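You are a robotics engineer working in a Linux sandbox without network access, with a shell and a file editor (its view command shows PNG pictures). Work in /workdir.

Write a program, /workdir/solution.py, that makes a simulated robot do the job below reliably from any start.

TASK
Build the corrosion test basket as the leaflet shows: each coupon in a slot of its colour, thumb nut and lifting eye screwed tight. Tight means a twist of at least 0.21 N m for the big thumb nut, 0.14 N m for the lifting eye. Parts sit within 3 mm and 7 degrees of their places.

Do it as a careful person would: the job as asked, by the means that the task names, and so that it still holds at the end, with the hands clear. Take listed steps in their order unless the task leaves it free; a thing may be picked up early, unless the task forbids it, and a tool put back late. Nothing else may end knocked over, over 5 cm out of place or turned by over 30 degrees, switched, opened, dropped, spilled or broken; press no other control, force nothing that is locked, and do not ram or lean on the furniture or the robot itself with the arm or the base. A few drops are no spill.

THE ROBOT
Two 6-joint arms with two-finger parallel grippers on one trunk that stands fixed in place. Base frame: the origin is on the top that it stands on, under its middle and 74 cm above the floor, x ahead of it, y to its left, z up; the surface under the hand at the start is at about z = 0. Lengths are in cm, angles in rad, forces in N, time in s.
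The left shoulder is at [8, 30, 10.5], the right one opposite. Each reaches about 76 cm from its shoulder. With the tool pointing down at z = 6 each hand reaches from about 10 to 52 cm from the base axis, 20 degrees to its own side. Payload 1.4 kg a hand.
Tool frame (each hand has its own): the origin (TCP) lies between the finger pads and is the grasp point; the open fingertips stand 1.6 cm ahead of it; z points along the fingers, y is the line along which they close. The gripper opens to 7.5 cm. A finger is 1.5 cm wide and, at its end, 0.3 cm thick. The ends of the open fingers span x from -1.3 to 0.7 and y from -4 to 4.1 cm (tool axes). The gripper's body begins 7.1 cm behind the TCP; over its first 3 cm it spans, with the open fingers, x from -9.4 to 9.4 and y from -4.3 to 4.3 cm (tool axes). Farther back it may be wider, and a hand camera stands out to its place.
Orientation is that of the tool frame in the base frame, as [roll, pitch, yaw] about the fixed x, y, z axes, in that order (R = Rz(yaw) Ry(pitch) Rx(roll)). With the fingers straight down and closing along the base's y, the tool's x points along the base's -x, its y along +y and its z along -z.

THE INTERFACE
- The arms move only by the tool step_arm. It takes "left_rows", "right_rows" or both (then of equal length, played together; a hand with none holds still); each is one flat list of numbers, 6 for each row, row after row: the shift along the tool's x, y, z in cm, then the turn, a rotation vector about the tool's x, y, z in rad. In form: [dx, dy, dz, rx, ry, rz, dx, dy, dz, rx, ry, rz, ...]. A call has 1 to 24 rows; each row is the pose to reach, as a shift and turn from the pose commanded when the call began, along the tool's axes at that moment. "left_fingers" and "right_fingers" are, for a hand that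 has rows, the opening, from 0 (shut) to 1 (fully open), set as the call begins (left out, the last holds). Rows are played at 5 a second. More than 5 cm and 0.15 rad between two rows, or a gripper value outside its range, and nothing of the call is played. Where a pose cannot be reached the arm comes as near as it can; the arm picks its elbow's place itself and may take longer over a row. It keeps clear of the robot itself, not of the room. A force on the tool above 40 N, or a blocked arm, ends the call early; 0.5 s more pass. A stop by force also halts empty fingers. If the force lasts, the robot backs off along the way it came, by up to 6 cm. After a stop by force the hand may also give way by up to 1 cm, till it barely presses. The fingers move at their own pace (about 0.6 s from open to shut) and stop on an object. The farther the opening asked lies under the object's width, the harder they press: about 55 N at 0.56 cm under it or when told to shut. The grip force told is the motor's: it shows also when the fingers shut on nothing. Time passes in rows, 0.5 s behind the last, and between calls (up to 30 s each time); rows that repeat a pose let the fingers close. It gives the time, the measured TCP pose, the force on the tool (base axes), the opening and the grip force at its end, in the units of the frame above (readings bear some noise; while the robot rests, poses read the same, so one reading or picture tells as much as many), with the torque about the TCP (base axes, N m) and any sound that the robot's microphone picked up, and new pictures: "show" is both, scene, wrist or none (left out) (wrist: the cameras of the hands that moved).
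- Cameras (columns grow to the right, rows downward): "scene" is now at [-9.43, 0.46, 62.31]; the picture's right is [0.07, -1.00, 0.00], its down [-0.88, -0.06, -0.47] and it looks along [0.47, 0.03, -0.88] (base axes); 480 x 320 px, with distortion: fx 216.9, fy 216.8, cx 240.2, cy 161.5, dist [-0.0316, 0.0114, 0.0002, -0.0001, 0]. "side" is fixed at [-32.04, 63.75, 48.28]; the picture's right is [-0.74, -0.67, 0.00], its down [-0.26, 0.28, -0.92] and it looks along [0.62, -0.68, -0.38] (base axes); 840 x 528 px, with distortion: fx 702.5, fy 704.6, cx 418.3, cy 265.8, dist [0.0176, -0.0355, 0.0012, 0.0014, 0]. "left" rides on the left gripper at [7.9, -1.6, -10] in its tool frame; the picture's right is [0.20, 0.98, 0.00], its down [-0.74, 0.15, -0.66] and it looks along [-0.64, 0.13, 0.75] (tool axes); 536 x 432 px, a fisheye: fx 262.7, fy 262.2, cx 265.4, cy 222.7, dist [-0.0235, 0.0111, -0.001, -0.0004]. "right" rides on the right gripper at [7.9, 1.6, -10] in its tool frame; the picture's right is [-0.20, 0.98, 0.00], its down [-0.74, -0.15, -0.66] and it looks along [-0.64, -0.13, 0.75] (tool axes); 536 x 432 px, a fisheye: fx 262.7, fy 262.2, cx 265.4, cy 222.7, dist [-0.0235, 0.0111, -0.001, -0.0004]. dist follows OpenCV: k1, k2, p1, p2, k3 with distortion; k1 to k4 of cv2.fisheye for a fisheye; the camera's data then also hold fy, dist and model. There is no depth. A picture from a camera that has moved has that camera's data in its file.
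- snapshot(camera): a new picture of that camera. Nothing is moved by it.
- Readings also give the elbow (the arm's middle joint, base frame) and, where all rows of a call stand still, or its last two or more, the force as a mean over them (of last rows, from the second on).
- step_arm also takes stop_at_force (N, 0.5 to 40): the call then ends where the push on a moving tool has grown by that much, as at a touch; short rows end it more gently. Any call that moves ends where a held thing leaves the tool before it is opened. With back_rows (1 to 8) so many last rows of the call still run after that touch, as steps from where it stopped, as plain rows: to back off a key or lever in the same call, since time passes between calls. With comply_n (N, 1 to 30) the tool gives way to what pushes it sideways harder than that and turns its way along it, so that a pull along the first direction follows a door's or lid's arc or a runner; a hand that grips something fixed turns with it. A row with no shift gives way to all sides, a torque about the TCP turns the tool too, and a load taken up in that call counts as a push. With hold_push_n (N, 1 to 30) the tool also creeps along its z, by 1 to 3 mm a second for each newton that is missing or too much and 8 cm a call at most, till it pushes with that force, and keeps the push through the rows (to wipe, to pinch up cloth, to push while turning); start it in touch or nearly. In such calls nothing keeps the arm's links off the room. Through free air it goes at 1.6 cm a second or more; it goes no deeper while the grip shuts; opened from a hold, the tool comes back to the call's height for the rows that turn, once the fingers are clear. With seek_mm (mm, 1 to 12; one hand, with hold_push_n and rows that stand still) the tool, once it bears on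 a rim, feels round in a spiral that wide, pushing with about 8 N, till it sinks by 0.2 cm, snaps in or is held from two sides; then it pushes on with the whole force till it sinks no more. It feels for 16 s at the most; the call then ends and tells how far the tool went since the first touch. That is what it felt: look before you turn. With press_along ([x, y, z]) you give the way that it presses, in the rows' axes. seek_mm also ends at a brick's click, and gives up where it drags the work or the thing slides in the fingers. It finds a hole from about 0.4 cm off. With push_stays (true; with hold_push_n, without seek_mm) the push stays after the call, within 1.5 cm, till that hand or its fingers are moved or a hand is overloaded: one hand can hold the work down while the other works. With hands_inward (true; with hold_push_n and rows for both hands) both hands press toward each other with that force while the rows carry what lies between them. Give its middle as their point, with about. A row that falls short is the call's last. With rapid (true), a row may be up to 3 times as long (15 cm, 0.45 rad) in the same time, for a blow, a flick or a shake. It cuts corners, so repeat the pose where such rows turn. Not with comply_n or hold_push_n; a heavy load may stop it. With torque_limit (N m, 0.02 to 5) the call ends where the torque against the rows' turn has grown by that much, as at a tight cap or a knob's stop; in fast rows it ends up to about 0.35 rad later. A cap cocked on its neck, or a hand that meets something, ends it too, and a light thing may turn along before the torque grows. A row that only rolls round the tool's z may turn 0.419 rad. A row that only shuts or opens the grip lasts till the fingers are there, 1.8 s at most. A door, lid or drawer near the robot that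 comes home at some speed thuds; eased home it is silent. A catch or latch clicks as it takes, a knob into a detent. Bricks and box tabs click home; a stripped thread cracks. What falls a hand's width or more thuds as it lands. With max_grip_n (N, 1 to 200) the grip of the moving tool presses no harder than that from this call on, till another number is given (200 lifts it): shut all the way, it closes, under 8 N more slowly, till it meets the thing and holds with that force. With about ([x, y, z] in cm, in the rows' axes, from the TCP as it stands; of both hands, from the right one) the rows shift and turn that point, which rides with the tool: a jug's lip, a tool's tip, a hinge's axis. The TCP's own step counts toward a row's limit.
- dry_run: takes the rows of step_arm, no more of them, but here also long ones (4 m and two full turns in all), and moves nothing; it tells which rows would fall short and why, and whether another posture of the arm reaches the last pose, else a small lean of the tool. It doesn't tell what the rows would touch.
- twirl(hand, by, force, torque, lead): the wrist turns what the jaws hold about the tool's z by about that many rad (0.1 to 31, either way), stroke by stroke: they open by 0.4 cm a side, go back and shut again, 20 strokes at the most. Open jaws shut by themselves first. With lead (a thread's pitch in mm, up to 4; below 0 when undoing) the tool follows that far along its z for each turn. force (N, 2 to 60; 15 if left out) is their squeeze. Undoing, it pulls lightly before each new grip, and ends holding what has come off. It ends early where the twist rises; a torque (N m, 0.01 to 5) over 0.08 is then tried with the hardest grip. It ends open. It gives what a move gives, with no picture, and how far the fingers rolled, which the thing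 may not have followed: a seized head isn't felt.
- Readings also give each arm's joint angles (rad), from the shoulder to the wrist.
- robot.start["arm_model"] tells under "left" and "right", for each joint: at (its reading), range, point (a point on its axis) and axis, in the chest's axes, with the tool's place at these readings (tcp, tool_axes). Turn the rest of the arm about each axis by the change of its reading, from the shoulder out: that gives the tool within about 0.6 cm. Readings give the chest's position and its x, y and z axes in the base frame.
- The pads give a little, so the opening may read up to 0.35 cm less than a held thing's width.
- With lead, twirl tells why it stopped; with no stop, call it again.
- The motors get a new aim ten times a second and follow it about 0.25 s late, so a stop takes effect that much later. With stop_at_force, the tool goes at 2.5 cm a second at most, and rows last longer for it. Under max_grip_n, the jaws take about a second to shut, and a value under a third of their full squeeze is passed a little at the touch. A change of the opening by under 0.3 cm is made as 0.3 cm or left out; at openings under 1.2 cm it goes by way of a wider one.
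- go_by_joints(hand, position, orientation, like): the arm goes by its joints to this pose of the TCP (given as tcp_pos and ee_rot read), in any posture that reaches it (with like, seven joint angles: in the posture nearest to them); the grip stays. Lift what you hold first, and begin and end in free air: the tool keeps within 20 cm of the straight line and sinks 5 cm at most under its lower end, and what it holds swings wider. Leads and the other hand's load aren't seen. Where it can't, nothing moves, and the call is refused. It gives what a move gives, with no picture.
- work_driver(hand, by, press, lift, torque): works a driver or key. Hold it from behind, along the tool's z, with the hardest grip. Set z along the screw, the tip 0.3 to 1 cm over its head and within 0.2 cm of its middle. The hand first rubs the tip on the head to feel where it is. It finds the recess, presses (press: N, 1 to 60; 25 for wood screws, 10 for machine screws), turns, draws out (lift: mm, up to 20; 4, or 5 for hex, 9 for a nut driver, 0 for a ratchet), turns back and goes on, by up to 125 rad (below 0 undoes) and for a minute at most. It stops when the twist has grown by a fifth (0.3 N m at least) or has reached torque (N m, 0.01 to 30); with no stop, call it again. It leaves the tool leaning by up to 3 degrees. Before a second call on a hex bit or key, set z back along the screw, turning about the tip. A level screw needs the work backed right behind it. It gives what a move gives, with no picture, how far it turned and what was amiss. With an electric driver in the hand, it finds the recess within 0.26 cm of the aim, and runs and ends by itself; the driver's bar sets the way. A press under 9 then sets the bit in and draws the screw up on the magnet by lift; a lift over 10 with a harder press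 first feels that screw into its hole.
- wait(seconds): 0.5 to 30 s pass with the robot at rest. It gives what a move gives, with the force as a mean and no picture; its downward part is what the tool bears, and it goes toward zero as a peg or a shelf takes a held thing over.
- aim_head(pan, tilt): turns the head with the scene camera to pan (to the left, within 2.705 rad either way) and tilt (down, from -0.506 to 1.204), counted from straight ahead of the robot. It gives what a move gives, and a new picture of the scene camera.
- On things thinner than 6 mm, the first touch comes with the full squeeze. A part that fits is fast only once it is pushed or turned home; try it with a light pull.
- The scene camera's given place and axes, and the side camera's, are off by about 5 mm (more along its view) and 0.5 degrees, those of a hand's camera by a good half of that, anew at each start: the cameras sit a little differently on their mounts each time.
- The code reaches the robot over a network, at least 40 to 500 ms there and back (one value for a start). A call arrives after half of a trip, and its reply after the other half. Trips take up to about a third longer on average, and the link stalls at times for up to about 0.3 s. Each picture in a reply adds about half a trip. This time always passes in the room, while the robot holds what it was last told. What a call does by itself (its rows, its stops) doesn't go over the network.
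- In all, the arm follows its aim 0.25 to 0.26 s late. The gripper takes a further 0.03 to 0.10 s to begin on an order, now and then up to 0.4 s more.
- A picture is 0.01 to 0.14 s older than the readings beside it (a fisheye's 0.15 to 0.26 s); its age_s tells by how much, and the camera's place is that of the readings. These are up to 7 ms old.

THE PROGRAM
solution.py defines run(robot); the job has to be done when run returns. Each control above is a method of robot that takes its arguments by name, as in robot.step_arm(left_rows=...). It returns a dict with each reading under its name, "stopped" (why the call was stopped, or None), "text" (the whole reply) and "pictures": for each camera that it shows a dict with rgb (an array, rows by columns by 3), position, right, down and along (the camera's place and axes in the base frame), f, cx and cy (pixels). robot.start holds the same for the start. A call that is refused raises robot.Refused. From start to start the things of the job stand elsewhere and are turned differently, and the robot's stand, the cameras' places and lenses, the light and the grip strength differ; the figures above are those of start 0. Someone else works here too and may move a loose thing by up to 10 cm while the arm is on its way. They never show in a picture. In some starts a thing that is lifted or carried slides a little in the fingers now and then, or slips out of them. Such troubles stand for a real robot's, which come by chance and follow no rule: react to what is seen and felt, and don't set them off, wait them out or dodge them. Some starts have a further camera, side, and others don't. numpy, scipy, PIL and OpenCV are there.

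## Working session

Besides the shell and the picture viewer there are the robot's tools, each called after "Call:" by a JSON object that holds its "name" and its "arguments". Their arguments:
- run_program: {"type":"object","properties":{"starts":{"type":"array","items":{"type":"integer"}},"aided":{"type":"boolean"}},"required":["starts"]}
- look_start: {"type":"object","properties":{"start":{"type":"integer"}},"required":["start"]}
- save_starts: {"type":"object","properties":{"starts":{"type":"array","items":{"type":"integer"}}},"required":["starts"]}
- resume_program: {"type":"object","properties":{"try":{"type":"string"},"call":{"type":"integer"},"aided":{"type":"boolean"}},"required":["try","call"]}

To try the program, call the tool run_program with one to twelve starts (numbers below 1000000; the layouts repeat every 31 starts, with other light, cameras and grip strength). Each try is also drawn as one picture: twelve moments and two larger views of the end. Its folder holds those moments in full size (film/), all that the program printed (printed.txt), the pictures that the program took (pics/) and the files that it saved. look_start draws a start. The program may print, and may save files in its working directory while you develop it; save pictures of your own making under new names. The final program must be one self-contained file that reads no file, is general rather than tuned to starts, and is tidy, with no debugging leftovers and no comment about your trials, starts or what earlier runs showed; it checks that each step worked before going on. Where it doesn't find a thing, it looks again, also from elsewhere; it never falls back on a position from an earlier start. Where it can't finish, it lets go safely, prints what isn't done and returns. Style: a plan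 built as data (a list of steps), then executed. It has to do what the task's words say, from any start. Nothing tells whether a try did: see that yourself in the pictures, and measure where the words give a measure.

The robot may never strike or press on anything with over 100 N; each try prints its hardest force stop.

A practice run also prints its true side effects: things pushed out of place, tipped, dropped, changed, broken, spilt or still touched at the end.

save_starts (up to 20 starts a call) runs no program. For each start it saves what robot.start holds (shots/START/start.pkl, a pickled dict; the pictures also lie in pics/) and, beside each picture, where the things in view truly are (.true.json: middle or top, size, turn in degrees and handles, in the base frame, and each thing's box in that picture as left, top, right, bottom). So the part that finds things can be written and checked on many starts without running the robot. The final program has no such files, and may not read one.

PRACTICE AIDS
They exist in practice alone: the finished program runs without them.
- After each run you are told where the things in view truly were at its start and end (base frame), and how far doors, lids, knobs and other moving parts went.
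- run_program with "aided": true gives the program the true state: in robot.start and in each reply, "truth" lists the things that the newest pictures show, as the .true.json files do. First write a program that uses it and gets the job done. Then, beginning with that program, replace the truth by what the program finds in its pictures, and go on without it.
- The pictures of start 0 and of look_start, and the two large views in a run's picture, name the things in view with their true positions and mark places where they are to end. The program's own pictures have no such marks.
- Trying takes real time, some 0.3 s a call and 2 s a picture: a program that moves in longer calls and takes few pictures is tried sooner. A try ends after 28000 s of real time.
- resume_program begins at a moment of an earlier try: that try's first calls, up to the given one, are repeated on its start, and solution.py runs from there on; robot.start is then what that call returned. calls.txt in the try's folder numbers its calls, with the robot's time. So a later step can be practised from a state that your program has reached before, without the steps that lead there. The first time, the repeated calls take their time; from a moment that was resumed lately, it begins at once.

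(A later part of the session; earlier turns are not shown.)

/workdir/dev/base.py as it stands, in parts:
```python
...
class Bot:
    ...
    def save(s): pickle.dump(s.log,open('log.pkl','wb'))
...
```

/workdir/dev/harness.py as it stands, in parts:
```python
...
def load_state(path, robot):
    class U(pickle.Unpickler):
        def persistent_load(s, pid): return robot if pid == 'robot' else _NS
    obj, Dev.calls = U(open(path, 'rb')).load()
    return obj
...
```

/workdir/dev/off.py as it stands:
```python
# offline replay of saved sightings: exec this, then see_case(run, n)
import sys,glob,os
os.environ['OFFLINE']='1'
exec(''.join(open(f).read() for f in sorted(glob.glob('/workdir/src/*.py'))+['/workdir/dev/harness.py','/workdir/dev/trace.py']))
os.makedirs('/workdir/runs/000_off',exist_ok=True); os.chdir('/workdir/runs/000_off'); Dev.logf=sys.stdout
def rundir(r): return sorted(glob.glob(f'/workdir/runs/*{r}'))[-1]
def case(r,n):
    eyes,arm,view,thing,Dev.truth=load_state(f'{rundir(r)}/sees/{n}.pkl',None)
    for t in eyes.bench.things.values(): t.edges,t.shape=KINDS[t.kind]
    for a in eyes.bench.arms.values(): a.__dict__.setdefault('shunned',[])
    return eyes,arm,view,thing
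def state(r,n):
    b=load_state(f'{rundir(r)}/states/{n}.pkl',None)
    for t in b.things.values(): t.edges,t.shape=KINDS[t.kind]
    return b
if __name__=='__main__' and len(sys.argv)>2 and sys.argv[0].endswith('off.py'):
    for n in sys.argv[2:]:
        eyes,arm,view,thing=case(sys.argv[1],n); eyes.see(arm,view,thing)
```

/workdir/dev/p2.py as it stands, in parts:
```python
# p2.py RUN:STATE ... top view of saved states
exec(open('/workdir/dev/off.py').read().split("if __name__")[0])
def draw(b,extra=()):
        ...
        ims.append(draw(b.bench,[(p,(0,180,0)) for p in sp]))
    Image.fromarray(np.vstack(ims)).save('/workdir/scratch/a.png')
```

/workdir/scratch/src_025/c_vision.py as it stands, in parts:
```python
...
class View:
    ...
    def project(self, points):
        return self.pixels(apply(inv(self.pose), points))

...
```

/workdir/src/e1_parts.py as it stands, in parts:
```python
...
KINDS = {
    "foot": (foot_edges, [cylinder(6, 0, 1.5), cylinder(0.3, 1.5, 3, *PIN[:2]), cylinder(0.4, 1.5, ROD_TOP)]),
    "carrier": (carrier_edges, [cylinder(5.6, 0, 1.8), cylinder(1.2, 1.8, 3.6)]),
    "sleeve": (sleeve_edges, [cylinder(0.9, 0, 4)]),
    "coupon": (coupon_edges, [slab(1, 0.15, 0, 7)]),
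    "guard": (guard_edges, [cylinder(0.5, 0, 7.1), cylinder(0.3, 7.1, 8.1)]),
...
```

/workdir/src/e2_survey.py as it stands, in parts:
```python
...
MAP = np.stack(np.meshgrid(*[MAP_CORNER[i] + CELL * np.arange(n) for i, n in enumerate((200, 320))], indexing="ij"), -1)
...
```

Call:
{"name": "run_program", "arguments": {"starts": [0,1,2,3,4,5,6,8], "aided": true}}

```text
start 0: the program ran to its end; ended at 233 s after 108 calls; force stops 0; side effects: none; picture: runs/027_start0/film.png
truly, at the start (base frame, cm): basket foot middle [16.5, 8.7, 7.4], turned 83.0 degrees; slotted carrier middle [27.5, 26.7, 1.8], turned 87.0 degrees; keeper disc middle [41.9, 24.7, 1.2], turned -100.0 degrees; copper coupon middle [23.0, -13.3, 3.9], turned -89.0 degrees; brass coupon middle [39.8, -12.9, 3.9], turned -89.0 degrees; steel coupon middle [31.4, -13.1, 3.9], turned -89.0 degrees; copper coupon middle [35.6, -13.0, 3.9], turned -89.0 degrees; brass coupon middle [27.2, -13.2, 3.9], turned -89.0 degrees; steel coupon middle [44.0, -12.8, 3.9], turned -89.0 degrees; guard rod middle [35.8, -19.2, 4.5], turned -89.0 degrees; guard rod middle [40.0, -19.1, 4.5], turned -89.0 degrees; guard rod middle [44.2, -19.0, 4.5], turned -89.0 degrees; spacer sleeve middle [23.6, -25.2, 2.0], turned 103.0 degrees; thick washer middle [23.2, -19.5, 3.1], turned -89.0 degrees; big thumb nut middle [39.6, -28.3, 0.7], turned 125.0 degrees; lifting eye middle [28.5, 1.8, 0.8], turned -168.0 degrees
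truly, at the end (base frame, cm): basket foot middle [16.5, 8.7, 7.4], turned 83.0 degrees; slotted carrier middle [27.5, 26.7, 1.8], turned 87.0 degrees; keeper disc middle [41.9, 24.7, 1.2], turned -100.0 degrees; copper coupon middle [20.4, -3.7, 0.2], turned -157.0 degrees; brass coupon middle [39.8, -12.9, 3.9], turned -89.0 degrees; steel coupon middle [31.4, -13.1, 3.9], turned -89.0 degrees; copper coupon middle [32.9, -4.9, 1.0], turned -87.0 degrees; brass coupon middle [27.2, -13.2, 3.9], turned -89.0 degrees; steel coupon middle [44.0, -12.8, 3.9], turned -89.0 degrees; guard rod middle [35.8, -19.2, 4.5], turned -89.0 degrees; guard rod middle [40.0, -19.1, 4.5], turned -89.0 degrees; guard rod middle [50.0, -16.2, 0.5], turned 143.0 degrees; spacer sleeve middle [23.6, -25.2, 2.0], turned 103.0 degrees; thick washer middle [23.2, -19.5, 3.1], turned -89.0 degrees; big thumb nut middle [39.6, -28.3, 0.7], turned 125.0 degrees; lifting eye middle [28.5, 1.8, 0.8], turned -168.0 degrees
coupon 1 k 9 from [21.78  0.85  8.84] to [20.4, -3.7, 0.2] -157.0 90 [0.0, 0.3] in rack [-12.19  12.13   0.02]
guard rod 3 k 12 from [37.42 -7.56 10.  ] to [50.0, -16.2, 0.5] 143.0 90 [-0.1, 1.1] in rack [16.64 -1.85  0.49]
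washer k 7 from [ 22.87 -18.94   7.8 ] to [23.2, -19.5, 3.1] -89.0 0 [2.8, 3.3] in rack [-10.21  -3.84   3.09]
coupon 4 k 9 from [27.91 -2.85  6.74] to [32.9, -4.9, 1.0] -87.0 90 [0.0, 2.0] in rack [ 0.17 10.2   0.95]

start 1: the program ran to its end; ended at 260 s after 102 calls; force stops 0; side effects: none; picture: runs/027_start1/film.png
truly, at the start (base frame, cm): basket foot middle [21.1, 18.2, 7.4], turned -76.0 degrees; slotted carrier middle [41.5, 16.2, 1.8], turned -55.0 degrees; keeper disc middle [47.9, 35.9, 1.2], turned 127.0 degrees; copper coupon middle [25.0, -3.8, 3.9], turned -101.0 degrees; brass coupon middle [41.5, -6.9, 3.9], turned -101.0 degrees; steel coupon middle [33.2, -5.3, 3.9], turned -101.0 degrees; copper coupon middle [37.3, -6.1, 3.9], turned -101.0 degrees; brass coupon middle [29.1, -4.6, 3.9], turned -101.0 degrees; steel coupon middle [45.6, -7.7, 3.9], turned -101.0 degrees; guard rod middle [36.2, -12.2, 4.5], turned -101.0 degrees; guard rod middle [40.3, -13.0, 4.5], turned -101.0 degrees; guard rod middle [44.4, -13.8, 4.5], turned -101.0 degrees; spacer sleeve middle [37.0, -21.5, 2.0], turned -148.0 degrees; thick washer middle [23.8, -9.9, 3.1], turned -101.0 degrees; big thumb nut middle [38.9, -29.8, 0.7], turned -137.0 degrees; lifting eye middle [9.9, -0.6, 0.8], turned 122.0 degrees
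truly, at the end (base frame, cm): basket foot middle [21.1, 18.2, 7.4], turned -76.0 degrees; slotted carrier middle [41.5, 16.2, 1.8], turned -55.0 degrees; keeper disc middle [47.9, 35.9, 1.2], turned 127.0 degrees; copper coupon middle [25.0, -3.8, 3.9], turned -101.0 degrees; brass coupon middle [41.5, -6.9, 3.9], turned -101.0 degrees; steel coupon middle [33.2, -5.3, 3.9], turned -101.0 degrees; copper coupon middle [28.5, 7.2, 0.2], turned 39.0 degrees; brass coupon middle [27.1, 3.1, 0.2], turned -105.0 degrees; steel coupon middle [45.6, -7.7, 3.9], turned -101.0 degrees; guard rod middle [36.2, -12.2, 4.5], turned -101.0 degrees; guard rod middle [45.0, -11.6, 2.3], turned -84.0 degrees; guard rod middle [44.4, -13.8, 4.5], turned -101.0 degrees; spacer sleeve middle [37.0, -21.5, 2.0], turned -148.0 degrees; thick washer middle [23.8, -9.9, 3.1], turned -101.0 degrees; big thumb nut middle [39.8, -28.6, 0.7], turned -139.0 degrees; lifting eye middle [9.9, -0.6, 0.8], turned 122.0 degrees
coupon 2 k 11 from [26.23 -0.64  9.54] to [27.1, 3.1, 0.2] -105.0 90 [0.0, 0.3] in rack [-10.98  10.11   0.28]
guard rod 2 k 11 from [38.42 -7.27  9.28] to [45.0, -11.6, 2.3] -84.0 90 [1.6, 3.0] in rack [ 9.76 -1.37  2.68]
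nut k 11 from [ 39.31 -22.95   7.78] to [39.8, -28.6, 0.7] -139.0 0 [0.0, 1.3] in rack [  7.84 -18.87   0.7 ]
coupon 4 k 14 from [23.52  1.07  9.27] to [28.5, 7.2, 0.2] 39.0 90 [0.0, 0.3] in rack [-9.88 14.14  0.24]

start 2: the program ran to its end; ended at 156 s after 70 calls; force stops 0; side effects: none; picture: runs/027_start2/film.png
truly, at the start (base frame, cm): basket foot middle [43.4, 4.0, 7.4], turned 70.0 degrees; slotted carrier middle [25.3, 33.2, 1.8], turned -2.0 degrees; keeper disc middle [38.5, 33.0, 1.2], turned -179.0 degrees; copper coupon middle [20.2, -9.8, 3.9], turned -85.0 degrees; brass coupon middle [37.0, -8.5, 3.9], turned -85.0 degrees; steel coupon middle [28.6, -9.1, 3.9], turned -85.0 degrees; copper coupon middle [32.8, -8.8, 3.9], turned -85.0 degrees; brass coupon middle [24.4, -9.5, 3.9], turned -85.0 degrees; steel coupon middle [41.2, -8.1, 3.9], turned -85.0 degrees; guard rod middle [33.3, -15.0, 4.5], turned -85.0 degrees; guard rod middle [37.5, -14.6, 4.5], turned -85.0 degrees; guard rod middle [41.6, -14.3, 4.5], turned -85.0 degrees; spacer sleeve middle [33.1, 12.0, 2.0], turned -122.0 degrees; thick washer middle [20.7, -16.0, 3.1], turned -85.0 degrees; big thumb nut middle [17.0, 17.6, 0.7], turned -173.0 degrees; lifting eye middle [26.4, 19.0, 0.8], turned -17.0 degrees
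truly, at the end (base frame, cm): basket foot middle [43.4, 4.0, 7.4], turned 70.0 degrees; slotted carrier middle [25.3, 33.2, 1.8], turned -2.0 degrees; keeper disc middle [38.5, 33.0, 1.2], turned -179.0 degrees; copper coupon middle [20.2, -9.8, 3.9], turned -85.0 degrees; brass coupon middle [37.0, -8.5, 3.9], turned -85.0 degrees; steel coupon middle [26.4, -8.8, 4.3], turned -91.0 degrees; copper coupon middle [32.8, -8.8, 3.9], turned -85.0 degrees; brass coupon middle [24.0, -9.5, 3.9], turned -85.0 degrees; steel coupon middle [41.2, -8.1, 3.9], turned -85.0 degrees; guard rod middle [33.3, -15.0, 4.5], turned -85.0 degrees; guard rod middle [37.5, -14.6, 4.5], turned -85.0 degrees; guard rod middle [30.3, -8.3, 2.3], turned -42.0 degrees; spacer sleeve middle [33.1, 12.0, 2.0], turned -122.0 degrees; thick washer middle [22.1, -9.8, 2.1], turned -65.0 degrees; big thumb nut middle [17.0, 17.6, 0.7], turned -173.0 degrees; lifting eye middle [26.4, 19.0, 0.8], turned -17.0 degrees
coupon 3 k 8 from [26.01 -3.39  5.99] to [26.3, -8.5, 4.3] -85.0 46 [1.7, 6.9] in rack [-5.02  3.75  4.29]
coupon 3 trouble the right arm cannot reach a pose
guard rod 3 k 14 from [27.28 -0.06  9.5 ] to [30.3, -8.3, 2.3] -42.0 90 [1.6, 3.0] in rack [-1.03  3.49  2.31]
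washer k 12 from [21.58 -2.48 14.76] to [22.1, -9.8, 2.1] -65.0 0 [1.8, 2.3] in rack [-9.36  2.7   2.11]
coupon 2 trouble the left arm cannot reach a pose

start 3: the program ran to its end; ended at 263 s after 111 calls; force stops 0; side effects: none; picture: runs/027_start3/film.png
truly, at the start (base frame, cm): basket foot middle [25.1, -2.0, 7.4], turned 87.0 degrees; slotted carrier middle [20.8, 18.8, 1.8], turned -108.0 degrees; keeper disc middle [40.1, 25.0, 1.2], turned 38.0 degrees; copper coupon middle [19.9, -16.9, 3.9], turned -86.0 degrees; brass coupon middle [36.7, -15.8, 3.9], turned -86.0 degrees; steel coupon middle [28.3, -16.3, 3.9], turned -86.0 degrees; copper coupon middle [32.5, -16.0, 3.9], turned -86.0 degrees; brass coupon middle [24.1, -16.6, 3.9], turned -86.0 degrees; steel coupon middle [40.8, -15.5, 3.9], turned -86.0 degrees; guard rod middle [32.9, -22.2, 4.5], turned -86.0 degrees; guard rod middle [37.1, -22.0, 4.5], turned -86.0 degrees; guard rod middle [41.2, -21.7, 4.5], turned -86.0 degrees; spacer sleeve middle [48.1, 4.7, 2.0], turned -55.0 degrees; thick washer middle [20.3, -23.1, 3.1], turned -86.0 degrees; big thumb nut middle [44.6, -5.8, 0.7], turned -91.0 degrees; lifting eye middle [35.5, -34.6, 0.8], turned -84.0 degrees
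truly, at the end (base frame, cm): basket foot middle [25.1, -2.0, 7.4], turned 87.0 degrees; slotted carrier middle [20.8, 18.8, 1.8], turned -108.0 degrees; keeper disc middle [40.1, 25.0, 1.2], turned 38.0 degrees; copper coupon middle [19.8, -16.8, 3.9], turned -86.0 degrees; brass coupon middle [36.7, -15.8, 3.9], turned -86.0 degrees; steel coupon middle [28.3, -16.3, 3.9], turned -86.0 degrees; copper coupon middle [32.5, -16.0, 3.9], turned -86.0 degrees; brass coupon middle [24.1, -16.6, 3.9], turned -86.0 degrees; steel coupon middle [18.5, -10.8, 0.2], turned 168.0 degrees; guard rod middle [32.9, -22.3, 4.5], turned -88.0 degrees; guard rod middle [37.1, -22.0, 4.5], turned -86.0 degrees; guard rod middle [41.2, -21.7, 4.5], turned -86.0 degrees; spacer sleeve middle [48.1, 4.7, 2.0], turned -55.0 degrees; thick washer middle [20.3, -23.1, 3.1], turned -86.0 degrees; big thumb nut middle [44.6, -5.8, 0.7], turned -91.0 degrees; lifting eye middle [35.5, -34.6, 0.8], turned -84.0 degrees
coupon 6 k 14 from [22.07  3.74 21.3 ] to [18.5, -10.8, 0.2] 168.0 90 [0.0, 0.3] in rack [-10.76   9.32   0.18]
guard rod 1 k 7 from [ 33.04 -22.22   8.66] to [32.9, -22.3, 4.5] -88.0 0 [0.4, 8.5] in rack [ 2.94 -2.84  4.51]
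sleeve k 6 from [47.4   4.14  2.73] to [48.1, 4.7, 2.0] -55.0 0 [0.0, 4.0] in rack [19.75 23.11  2.  ]
coupon 1 k 7 from [ 20.29 -12.64   4.69] to [19.8, -16.8, 3.9] -86.0 0 [0.4, 7.4] in rack [-9.77  3.34  3.83]

start 4: the program ran to its end; ended at 220 s after 104 calls; force stops 0; side effects: none; picture: runs/027_start4/film.png
truly, at the start (base frame, cm): basket foot middle [22.8, -2.5, 7.4], turned 101.0 degrees; slotted carrier middle [10.5, 14.7, 1.8], turned -101.0 degrees; keeper disc middle [35.5, 18.8, 1.2], turned -167.0 degrees; copper coupon middle [26.1, -18.5, 3.9], turned -93.0 degrees; brass coupon middle [42.9, -19.4, 3.9], turned -93.0 degrees; steel coupon middle [34.5, -19.0, 3.9], turned -93.0 degrees; copper coupon middle [38.7, -19.2, 3.9], turned -93.0 degrees; brass coupon middle [30.3, -18.7, 3.9], turned -93.0 degrees; steel coupon middle [47.1, -19.6, 3.9], turned -93.0 degrees; guard rod middle [38.3, -25.4, 4.5], turned -93.0 degrees; guard rod middle [42.5, -25.6, 4.5], turned -93.0 degrees; guard rod middle [46.7, -25.8, 4.5], turned -93.0 degrees; spacer sleeve middle [49.0, -31.1, 2.0], turned -115.0 degrees; thick washer middle [25.7, -24.7, 3.1], turned -93.0 degrees; big thumb nut middle [17.2, -24.9, 0.7], turned -39.0 degrees; lifting eye middle [43.1, -6.8, 0.8], turned 171.0 degrees
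truly, at the end (base frame, cm): basket foot middle [22.8, -2.5, 7.4], turned 101.0 degrees; slotted carrier middle [10.5, 14.7, 1.8], turned -101.0 degrees; keeper disc middle [35.5, 18.8, 1.2], turned -167.0 degrees; copper coupon middle [26.1, -18.5, 3.9], turned -93.0 degrees; brass coupon middle [43.2, -19.4, 3.9], turned -93.0 degrees; steel coupon middle [34.5, -19.0, 3.9], turned -93.0 degrees; copper coupon middle [38.7, -19.2, 3.9], turned -93.0 degrees; brass coupon middle [30.3, -18.7, 3.9], turned -93.0 degrees; steel coupon middle [47.2, -19.7, 3.9], turned -93.0 degrees; guard rod middle [38.3, -25.4, 4.5], turned -93.0 degrees; guard rod middle [42.5, -25.6, 4.5], turned -93.0 degrees; guard rod middle [46.5, -27.9, 2.3], turned 141.0 degrees; spacer sleeve middle [49.0, -31.1, 2.0], turned -115.0 degrees; thick washer middle [25.7, -24.7, 3.1], turned -93.0 degrees; big thumb nut middle [17.2, -24.9, 0.7], turned -39.0 degrees; lifting eye middle [43.1, -6.7, 0.9], turned 171.0 degrees
coupon 5 k 7 from [ 40.57 -16.93   4.51] to [43.2, -19.4, 3.9] -93.0 7 [0.4, 7.4] in rack [7.49 4.11 3.86]
guard rod 3 k 9 from [ 47.19 -25.7   10.52] to [46.5, -27.9, 2.3] 141.0 90 [1.7, 2.9] in rack [11.24 -4.33  2.15]
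eye k 5 from [42.43 -9.93  4.37] to [43.1, -6.7, 0.9] 171.0 104 [-0.8, 2.5] in rack [ 6.49 16.62  0.9 ]
coupon 6 k 6 from [ 46.32 -20.53   3.48] to [47.2, -19.7, 3.9] -93.0 2 [0.4, 7.4] in rack [11.39  3.99  3.9 ]

start 5: the program ran to its end; ended at 270 s after 109 calls; force stops 0; side effects: none; picture: runs/027_start5/film.png
truly, at the start (base frame, cm): basket foot middle [22.0, 9.7, 7.4], turned 177.0 degrees; slotted carrier middle [23.8, 29.4, 1.8], turned 120.0 degrees; keeper disc middle [43.3, 32.2, 1.2], turned -77.0 degrees; copper coupon middle [27.7, -8.2, 3.9], turned -90.0 degrees; brass coupon middle [44.5, -8.1, 3.9], turned -90.0 degrees; steel coupon middle [36.1, -8.2, 3.9], turned -90.0 degrees; copper coupon middle [40.3, -8.2, 3.9], turned -90.0 degrees; brass coupon middle [31.9, -8.2, 3.9], turned -90.0 degrees; steel coupon middle [48.7, -8.1, 3.9], turned -90.0 degrees; guard rod middle [40.3, -14.4, 4.5], turned -90.0 degrees; guard rod middle [44.5, -14.3, 4.5], turned -90.0 degrees; guard rod middle [48.7, -14.3, 4.5], turned -90.0 degrees; spacer sleeve middle [16.9, -7.2, 2.0], turned -116.0 degrees; thick washer middle [27.7, -14.4, 3.1], turned -90.0 degrees; big thumb nut middle [36.3, 11.4, 0.7], turned 60.0 degrees; lifting eye middle [18.8, -12.8, 0.8], turned -1.0 degrees
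truly, at the end (base frame, cm): basket foot middle [22.0, 9.7, 7.4], turned 177.0 degrees; slotted carrier middle [23.8, 29.4, 1.8], turned 120.0 degrees; keeper disc middle [43.3, 32.2, 1.2], turned -77.0 degrees; copper coupon middle [27.7, -8.2, 3.9], turned -90.0 degrees; brass coupon middle [44.5, -8.1, 3.9], turned -90.0 degrees; steel coupon middle [24.7, 0.2, 0.2], turned -87.0 degrees; copper coupon middle [24.1, 6.6, 1.8], turned -173.0 degrees; brass coupon middle [31.9, -8.2, 3.9], turned -90.0 degrees; steel coupon middle [48.7, -8.1, 3.9], turned -90.0 degrees; guard rod middle [40.4, -14.3, 4.5], turned -85.0 degrees; guard rod middle [44.5, -14.3, 4.5], turned -90.0 degrees; guard rod middle [48.7, -14.3, 4.5], turned -90.0 degrees; spacer sleeve middle [16.9, -7.2, 2.0], turned -116.0 degrees; thick washer middle [27.7, -14.4, 3.1], turned -90.0 degrees; big thumb nut middle [36.3, 11.4, 0.7], turned 60.0 degrees; lifting eye middle [22.5, -14.0, 0.9], turned 49.0 degrees
coupon 3 k 14 from [21.99  1.66  9.26] to [24.7, 0.2, 0.2] -87.0 90 [0.0, 0.3] in rack [-12.96  10.98   0.2 ]
guard rod 1 k 7 from [ 40.23 -14.     6.15] to [40.4, -14.3, 4.5] -85.0 0 [0.4, 8.5] in rack [ 2.18 -3.6   4.6 ]
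eye k 12 from [19.25 -0.61 13.61] to [22.5, -14.0, 0.9] 49.0 104 [-0.8, 2.5] in rack [-15.61  -3.02   0.9 ]
coupon 4 k 14 from [20.99  1.49  9.2 ] to [24.1, 6.6, 1.8] -173.0 90 [1.6, 1.9] in rack [-13.71  17.46   1.81]

start 6: the program ran to its end; ended at 184 s after 79 calls; force stops 0; side effects: none; picture: runs/027_start6/film.png
truly, at the start (base frame, cm): basket foot middle [11.6, 11.1, 7.4], turned -179.0 degrees; slotted carrier middle [22.5, 27.3, 1.8], turned -85.0 degrees; keeper disc middle [39.5, 24.0, 1.2], turned 73.0 degrees; copper coupon middle [24.3, -6.3, 3.9], turned -93.0 degrees; brass coupon middle [41.1, -7.0, 3.9], turned -93.0 degrees; steel coupon middle [32.7, -6.7, 3.9], turned -93.0 degrees; copper coupon middle [36.9, -6.8, 3.9], turned -93.0 degrees; brass coupon middle [28.5, -6.5, 3.9], turned -93.0 degrees; steel coupon middle [45.3, -7.2, 3.9], turned -93.0 degrees; guard rod middle [36.6, -13.0, 4.5], turned -93.0 degrees; guard rod middle [40.8, -13.2, 4.5], turned -93.0 degrees; guard rod middle [45.0, -13.4, 4.5], turned -93.0 degrees; spacer sleeve middle [21.5, 0.3, 2.0], turned 26.0 degrees; thick washer middle [24.0, -12.5, 3.1], turned -93.0 degrees; big thumb nut middle [44.6, 12.0, 0.7], turned -178.0 degrees; lifting eye middle [44.7, -24.2, 0.8], turned -5.0 degrees
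truly, at the end (base frame, cm): basket foot middle [11.6, 11.1, 7.4], turned -179.0 degrees; slotted carrier middle [22.5, 27.3, 1.8], turned -85.0 degrees; keeper disc middle [39.5, 24.0, 1.2], turned 73.0 degrees; copper coupon middle [21.1, 1.6, 0.2], turned -123.0 degrees; brass coupon middle [41.1, -7.0, 3.9], turned -93.0 degrees; steel coupon middle [32.3, -6.6, 3.9], turned -93.0 degrees; copper coupon middle [36.9, -6.8, 3.9], turned -93.0 degrees; brass coupon middle [28.5, -6.5, 3.9], turned -93.0 degrees; steel coupon middle [45.3, -7.2, 3.9], turned -93.0 degrees; guard rod middle [36.6, -13.0, 4.5], turned -93.0 degrees; guard rod middle [32.0, -9.4, 2.3], turned 130.0 degrees; guard rod middle [45.0, -13.4, 4.5], turned -93.0 degrees; spacer sleeve middle [50.1, 21.4, 0.9], turned 21.0 degrees; thick washer middle [24.0, -12.5, 3.1], turned -93.0 degrees; big thumb nut middle [44.6, 12.0, 0.7], turned -178.0 degrees; lifting eye middle [38.1, -19.8, 0.9], turned -64.0 degrees
coupon 1 k 9 from [21.69  2.76  9.97] to [21.1, 1.6, 0.2] -123.0 90 [0.0, 0.3] in rack [-12.98  10.86   0.15]
guard rod 2 k 14 from [27.07 -1.02  9.57] to [32.0, -9.4, 2.3] 130.0 90 [1.6, 3.0] in rack [-1.47  0.52  2.35]
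eye k 15 from [30.36 -7.47 12.83] to [38.1, -19.8, 0.9] -64.0 104 [-0.8, 2.5] in rack [ 5.19 -9.63  0.9 ]

start 8: the program ran to its end; ended at 224 s after 102 calls; force stops 0; side effects: basket rod2 on the floor; basket coupon0 is still touched; picture: runs/027_start8/film.png
truly, at the start (base frame, cm): basket foot middle [25.6, 16.1, 7.4], turned -91.0 degrees; slotted carrier middle [25.1, 32.1, 1.8], turned 70.0 degrees; keeper disc middle [41.4, 5.4, 1.2], turned 77.0 degrees; copper coupon middle [15.8, -7.3, 3.9], turned -114.0 degrees; brass coupon middle [31.1, -14.1, 3.9], turned -114.0 degrees; steel coupon middle [23.5, -10.7, 3.9], turned -114.0 degrees; copper coupon middle [27.3, -12.4, 3.9], turned -114.0 degrees; brass coupon middle [19.6, -9.0, 3.9], turned -114.0 degrees; steel coupon middle [35.0, -15.8, 3.9], turned -114.0 degrees; guard rod middle [24.8, -18.1, 4.5], turned -114.0 degrees; guard rod middle [28.6, -19.8, 4.5], turned -114.0 degrees; guard rod middle [32.5, -21.5, 4.5], turned -114.0 degrees; spacer sleeve middle [27.6, 0.3, 2.0], turned -85.0 degrees; thick washer middle [13.3, -13.0, 3.1], turned -114.0 degrees; big thumb nut middle [39.1, 28.3, 0.7], turned 166.0 degrees; lifting eye middle [16.5, 5.4, 0.8], turned -70.0 degrees
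truly, at the end (base frame, cm): basket foot middle [25.6, 16.1, 7.4], turned -91.0 degrees; slotted carrier middle [25.1, 32.1, 1.8], turned 70.0 degrees; keeper disc middle [41.4, 5.4, 1.2], turned 77.0 degrees; copper coupon middle [19.8, 0.7, 12.7], turned -124.0 degrees; brass coupon middle [27.3, -14.4, 2.0], turned -80.0 degrees; steel coupon middle [23.5, -10.7, 3.9], turned -114.0 degrees; copper coupon middle [27.3, -12.4, 3.9], turned -114.0 degrees; brass coupon middle [19.6, -9.0, 3.9], turned -114.0 degrees; steel coupon middle [35.0, -15.8, 3.9], turned -114.0 degrees; guard rod middle [24.8, -18.1, 4.5], turned -114.0 degrees; guard rod middle [28.6, -19.8, 4.5], turned -114.0 degrees; guard rod middle [14.7, -64.0, -73.5], turned 135.0 degrees; spacer sleeve middle [18.4, 0.6, 0.9], turned -146.0 degrees; thick washer middle [13.3, -13.0, 3.1], turned -114.0 degrees; big thumb nut middle [39.1, 28.3, 0.7], turned 166.0 degrees; lifting eye middle [16.5, 5.4, 0.8], turned -70.0 degrees
coupon 5 k 8 from [ 34.18 -13.91   7.47] to [27.3, -14.4, 2.0] -80.0 90 [1.8, 2.1] in rack [0.94 0.74 1.99]
guard rod 3 k 9 from [ 34.76 -21.09   7.67] to [14.7, -64.0, -73.5] 135.0 90 [-74.2, -72.8] in rack [ 10.32 -49.68 -73.37]
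sleeve k 14 from [20.85 -1.22 12.16] to [18.4, 0.6, 0.9] -146.0 90 [-0.1, 1.9] in rack [-11.89  10.85   0.9 ]
```

```bash
cd /workdir && cat > dev/d0.py <<'E'
exec(open('/workdir/dev/off.py').read().split("if __name__")[0])
def drops(pattern='027_*'):
    for f in sorted(glob.glob(f'/workdir/runs/{pattern}/drop*.pkl')):
        d = load_state(f, None)
        for t in d[0].things.values(): t.edges,t.shape=KINDS[t.kind]
        d[0].bench.clutter=np.full(MAP.shape[:2],99.)
        yield (f.split('start')[1].replace('/drop','.')[:-4],)+d
def crop(view,p,half,size=240):
    u,v=view.project(np.array(p,float)); M=np.array([[size/2/half,0,size/2-u*size/2/half],[0,size/2/half,size/2-v*size/2/half]])
    return cv2.warpAffine(view.rgb.astype(np.uint8),M,(size,size),flags=cv2.INTER_CUBIC)
def grid(ims,cols,path='/workdir/scratch/a.png'):
    ims=list(ims)+[np.zeros_like(ims[0])]*(-len(ims)%cols)
    Image.fromarray(np.vstack([np.hstack(ims[i:i+cols]) for i in range(0,len(ims),cols)])).save(path)
E
cat > scratch/q.py <<'E'
exec(open('/workdir/dev/d0.py').read())
ims=[]
for name,b,thing,arm,last,scene,views,t in drops():
    if t['tilt']<20: continue
    row=[crop(scene,t['centre'],30,200)]+[crop(v,t['centre'],80,200) for v in views[1:4]]
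    cv2.putText(row[0],name+' '+thing.kind,(2,12),0,.45,(255,255,0),1); ims+=row+[row[0]*0]*(4-len(row))
grid(ims,8)
E
python3 scratch/q.py
```

```text
(no output)
```

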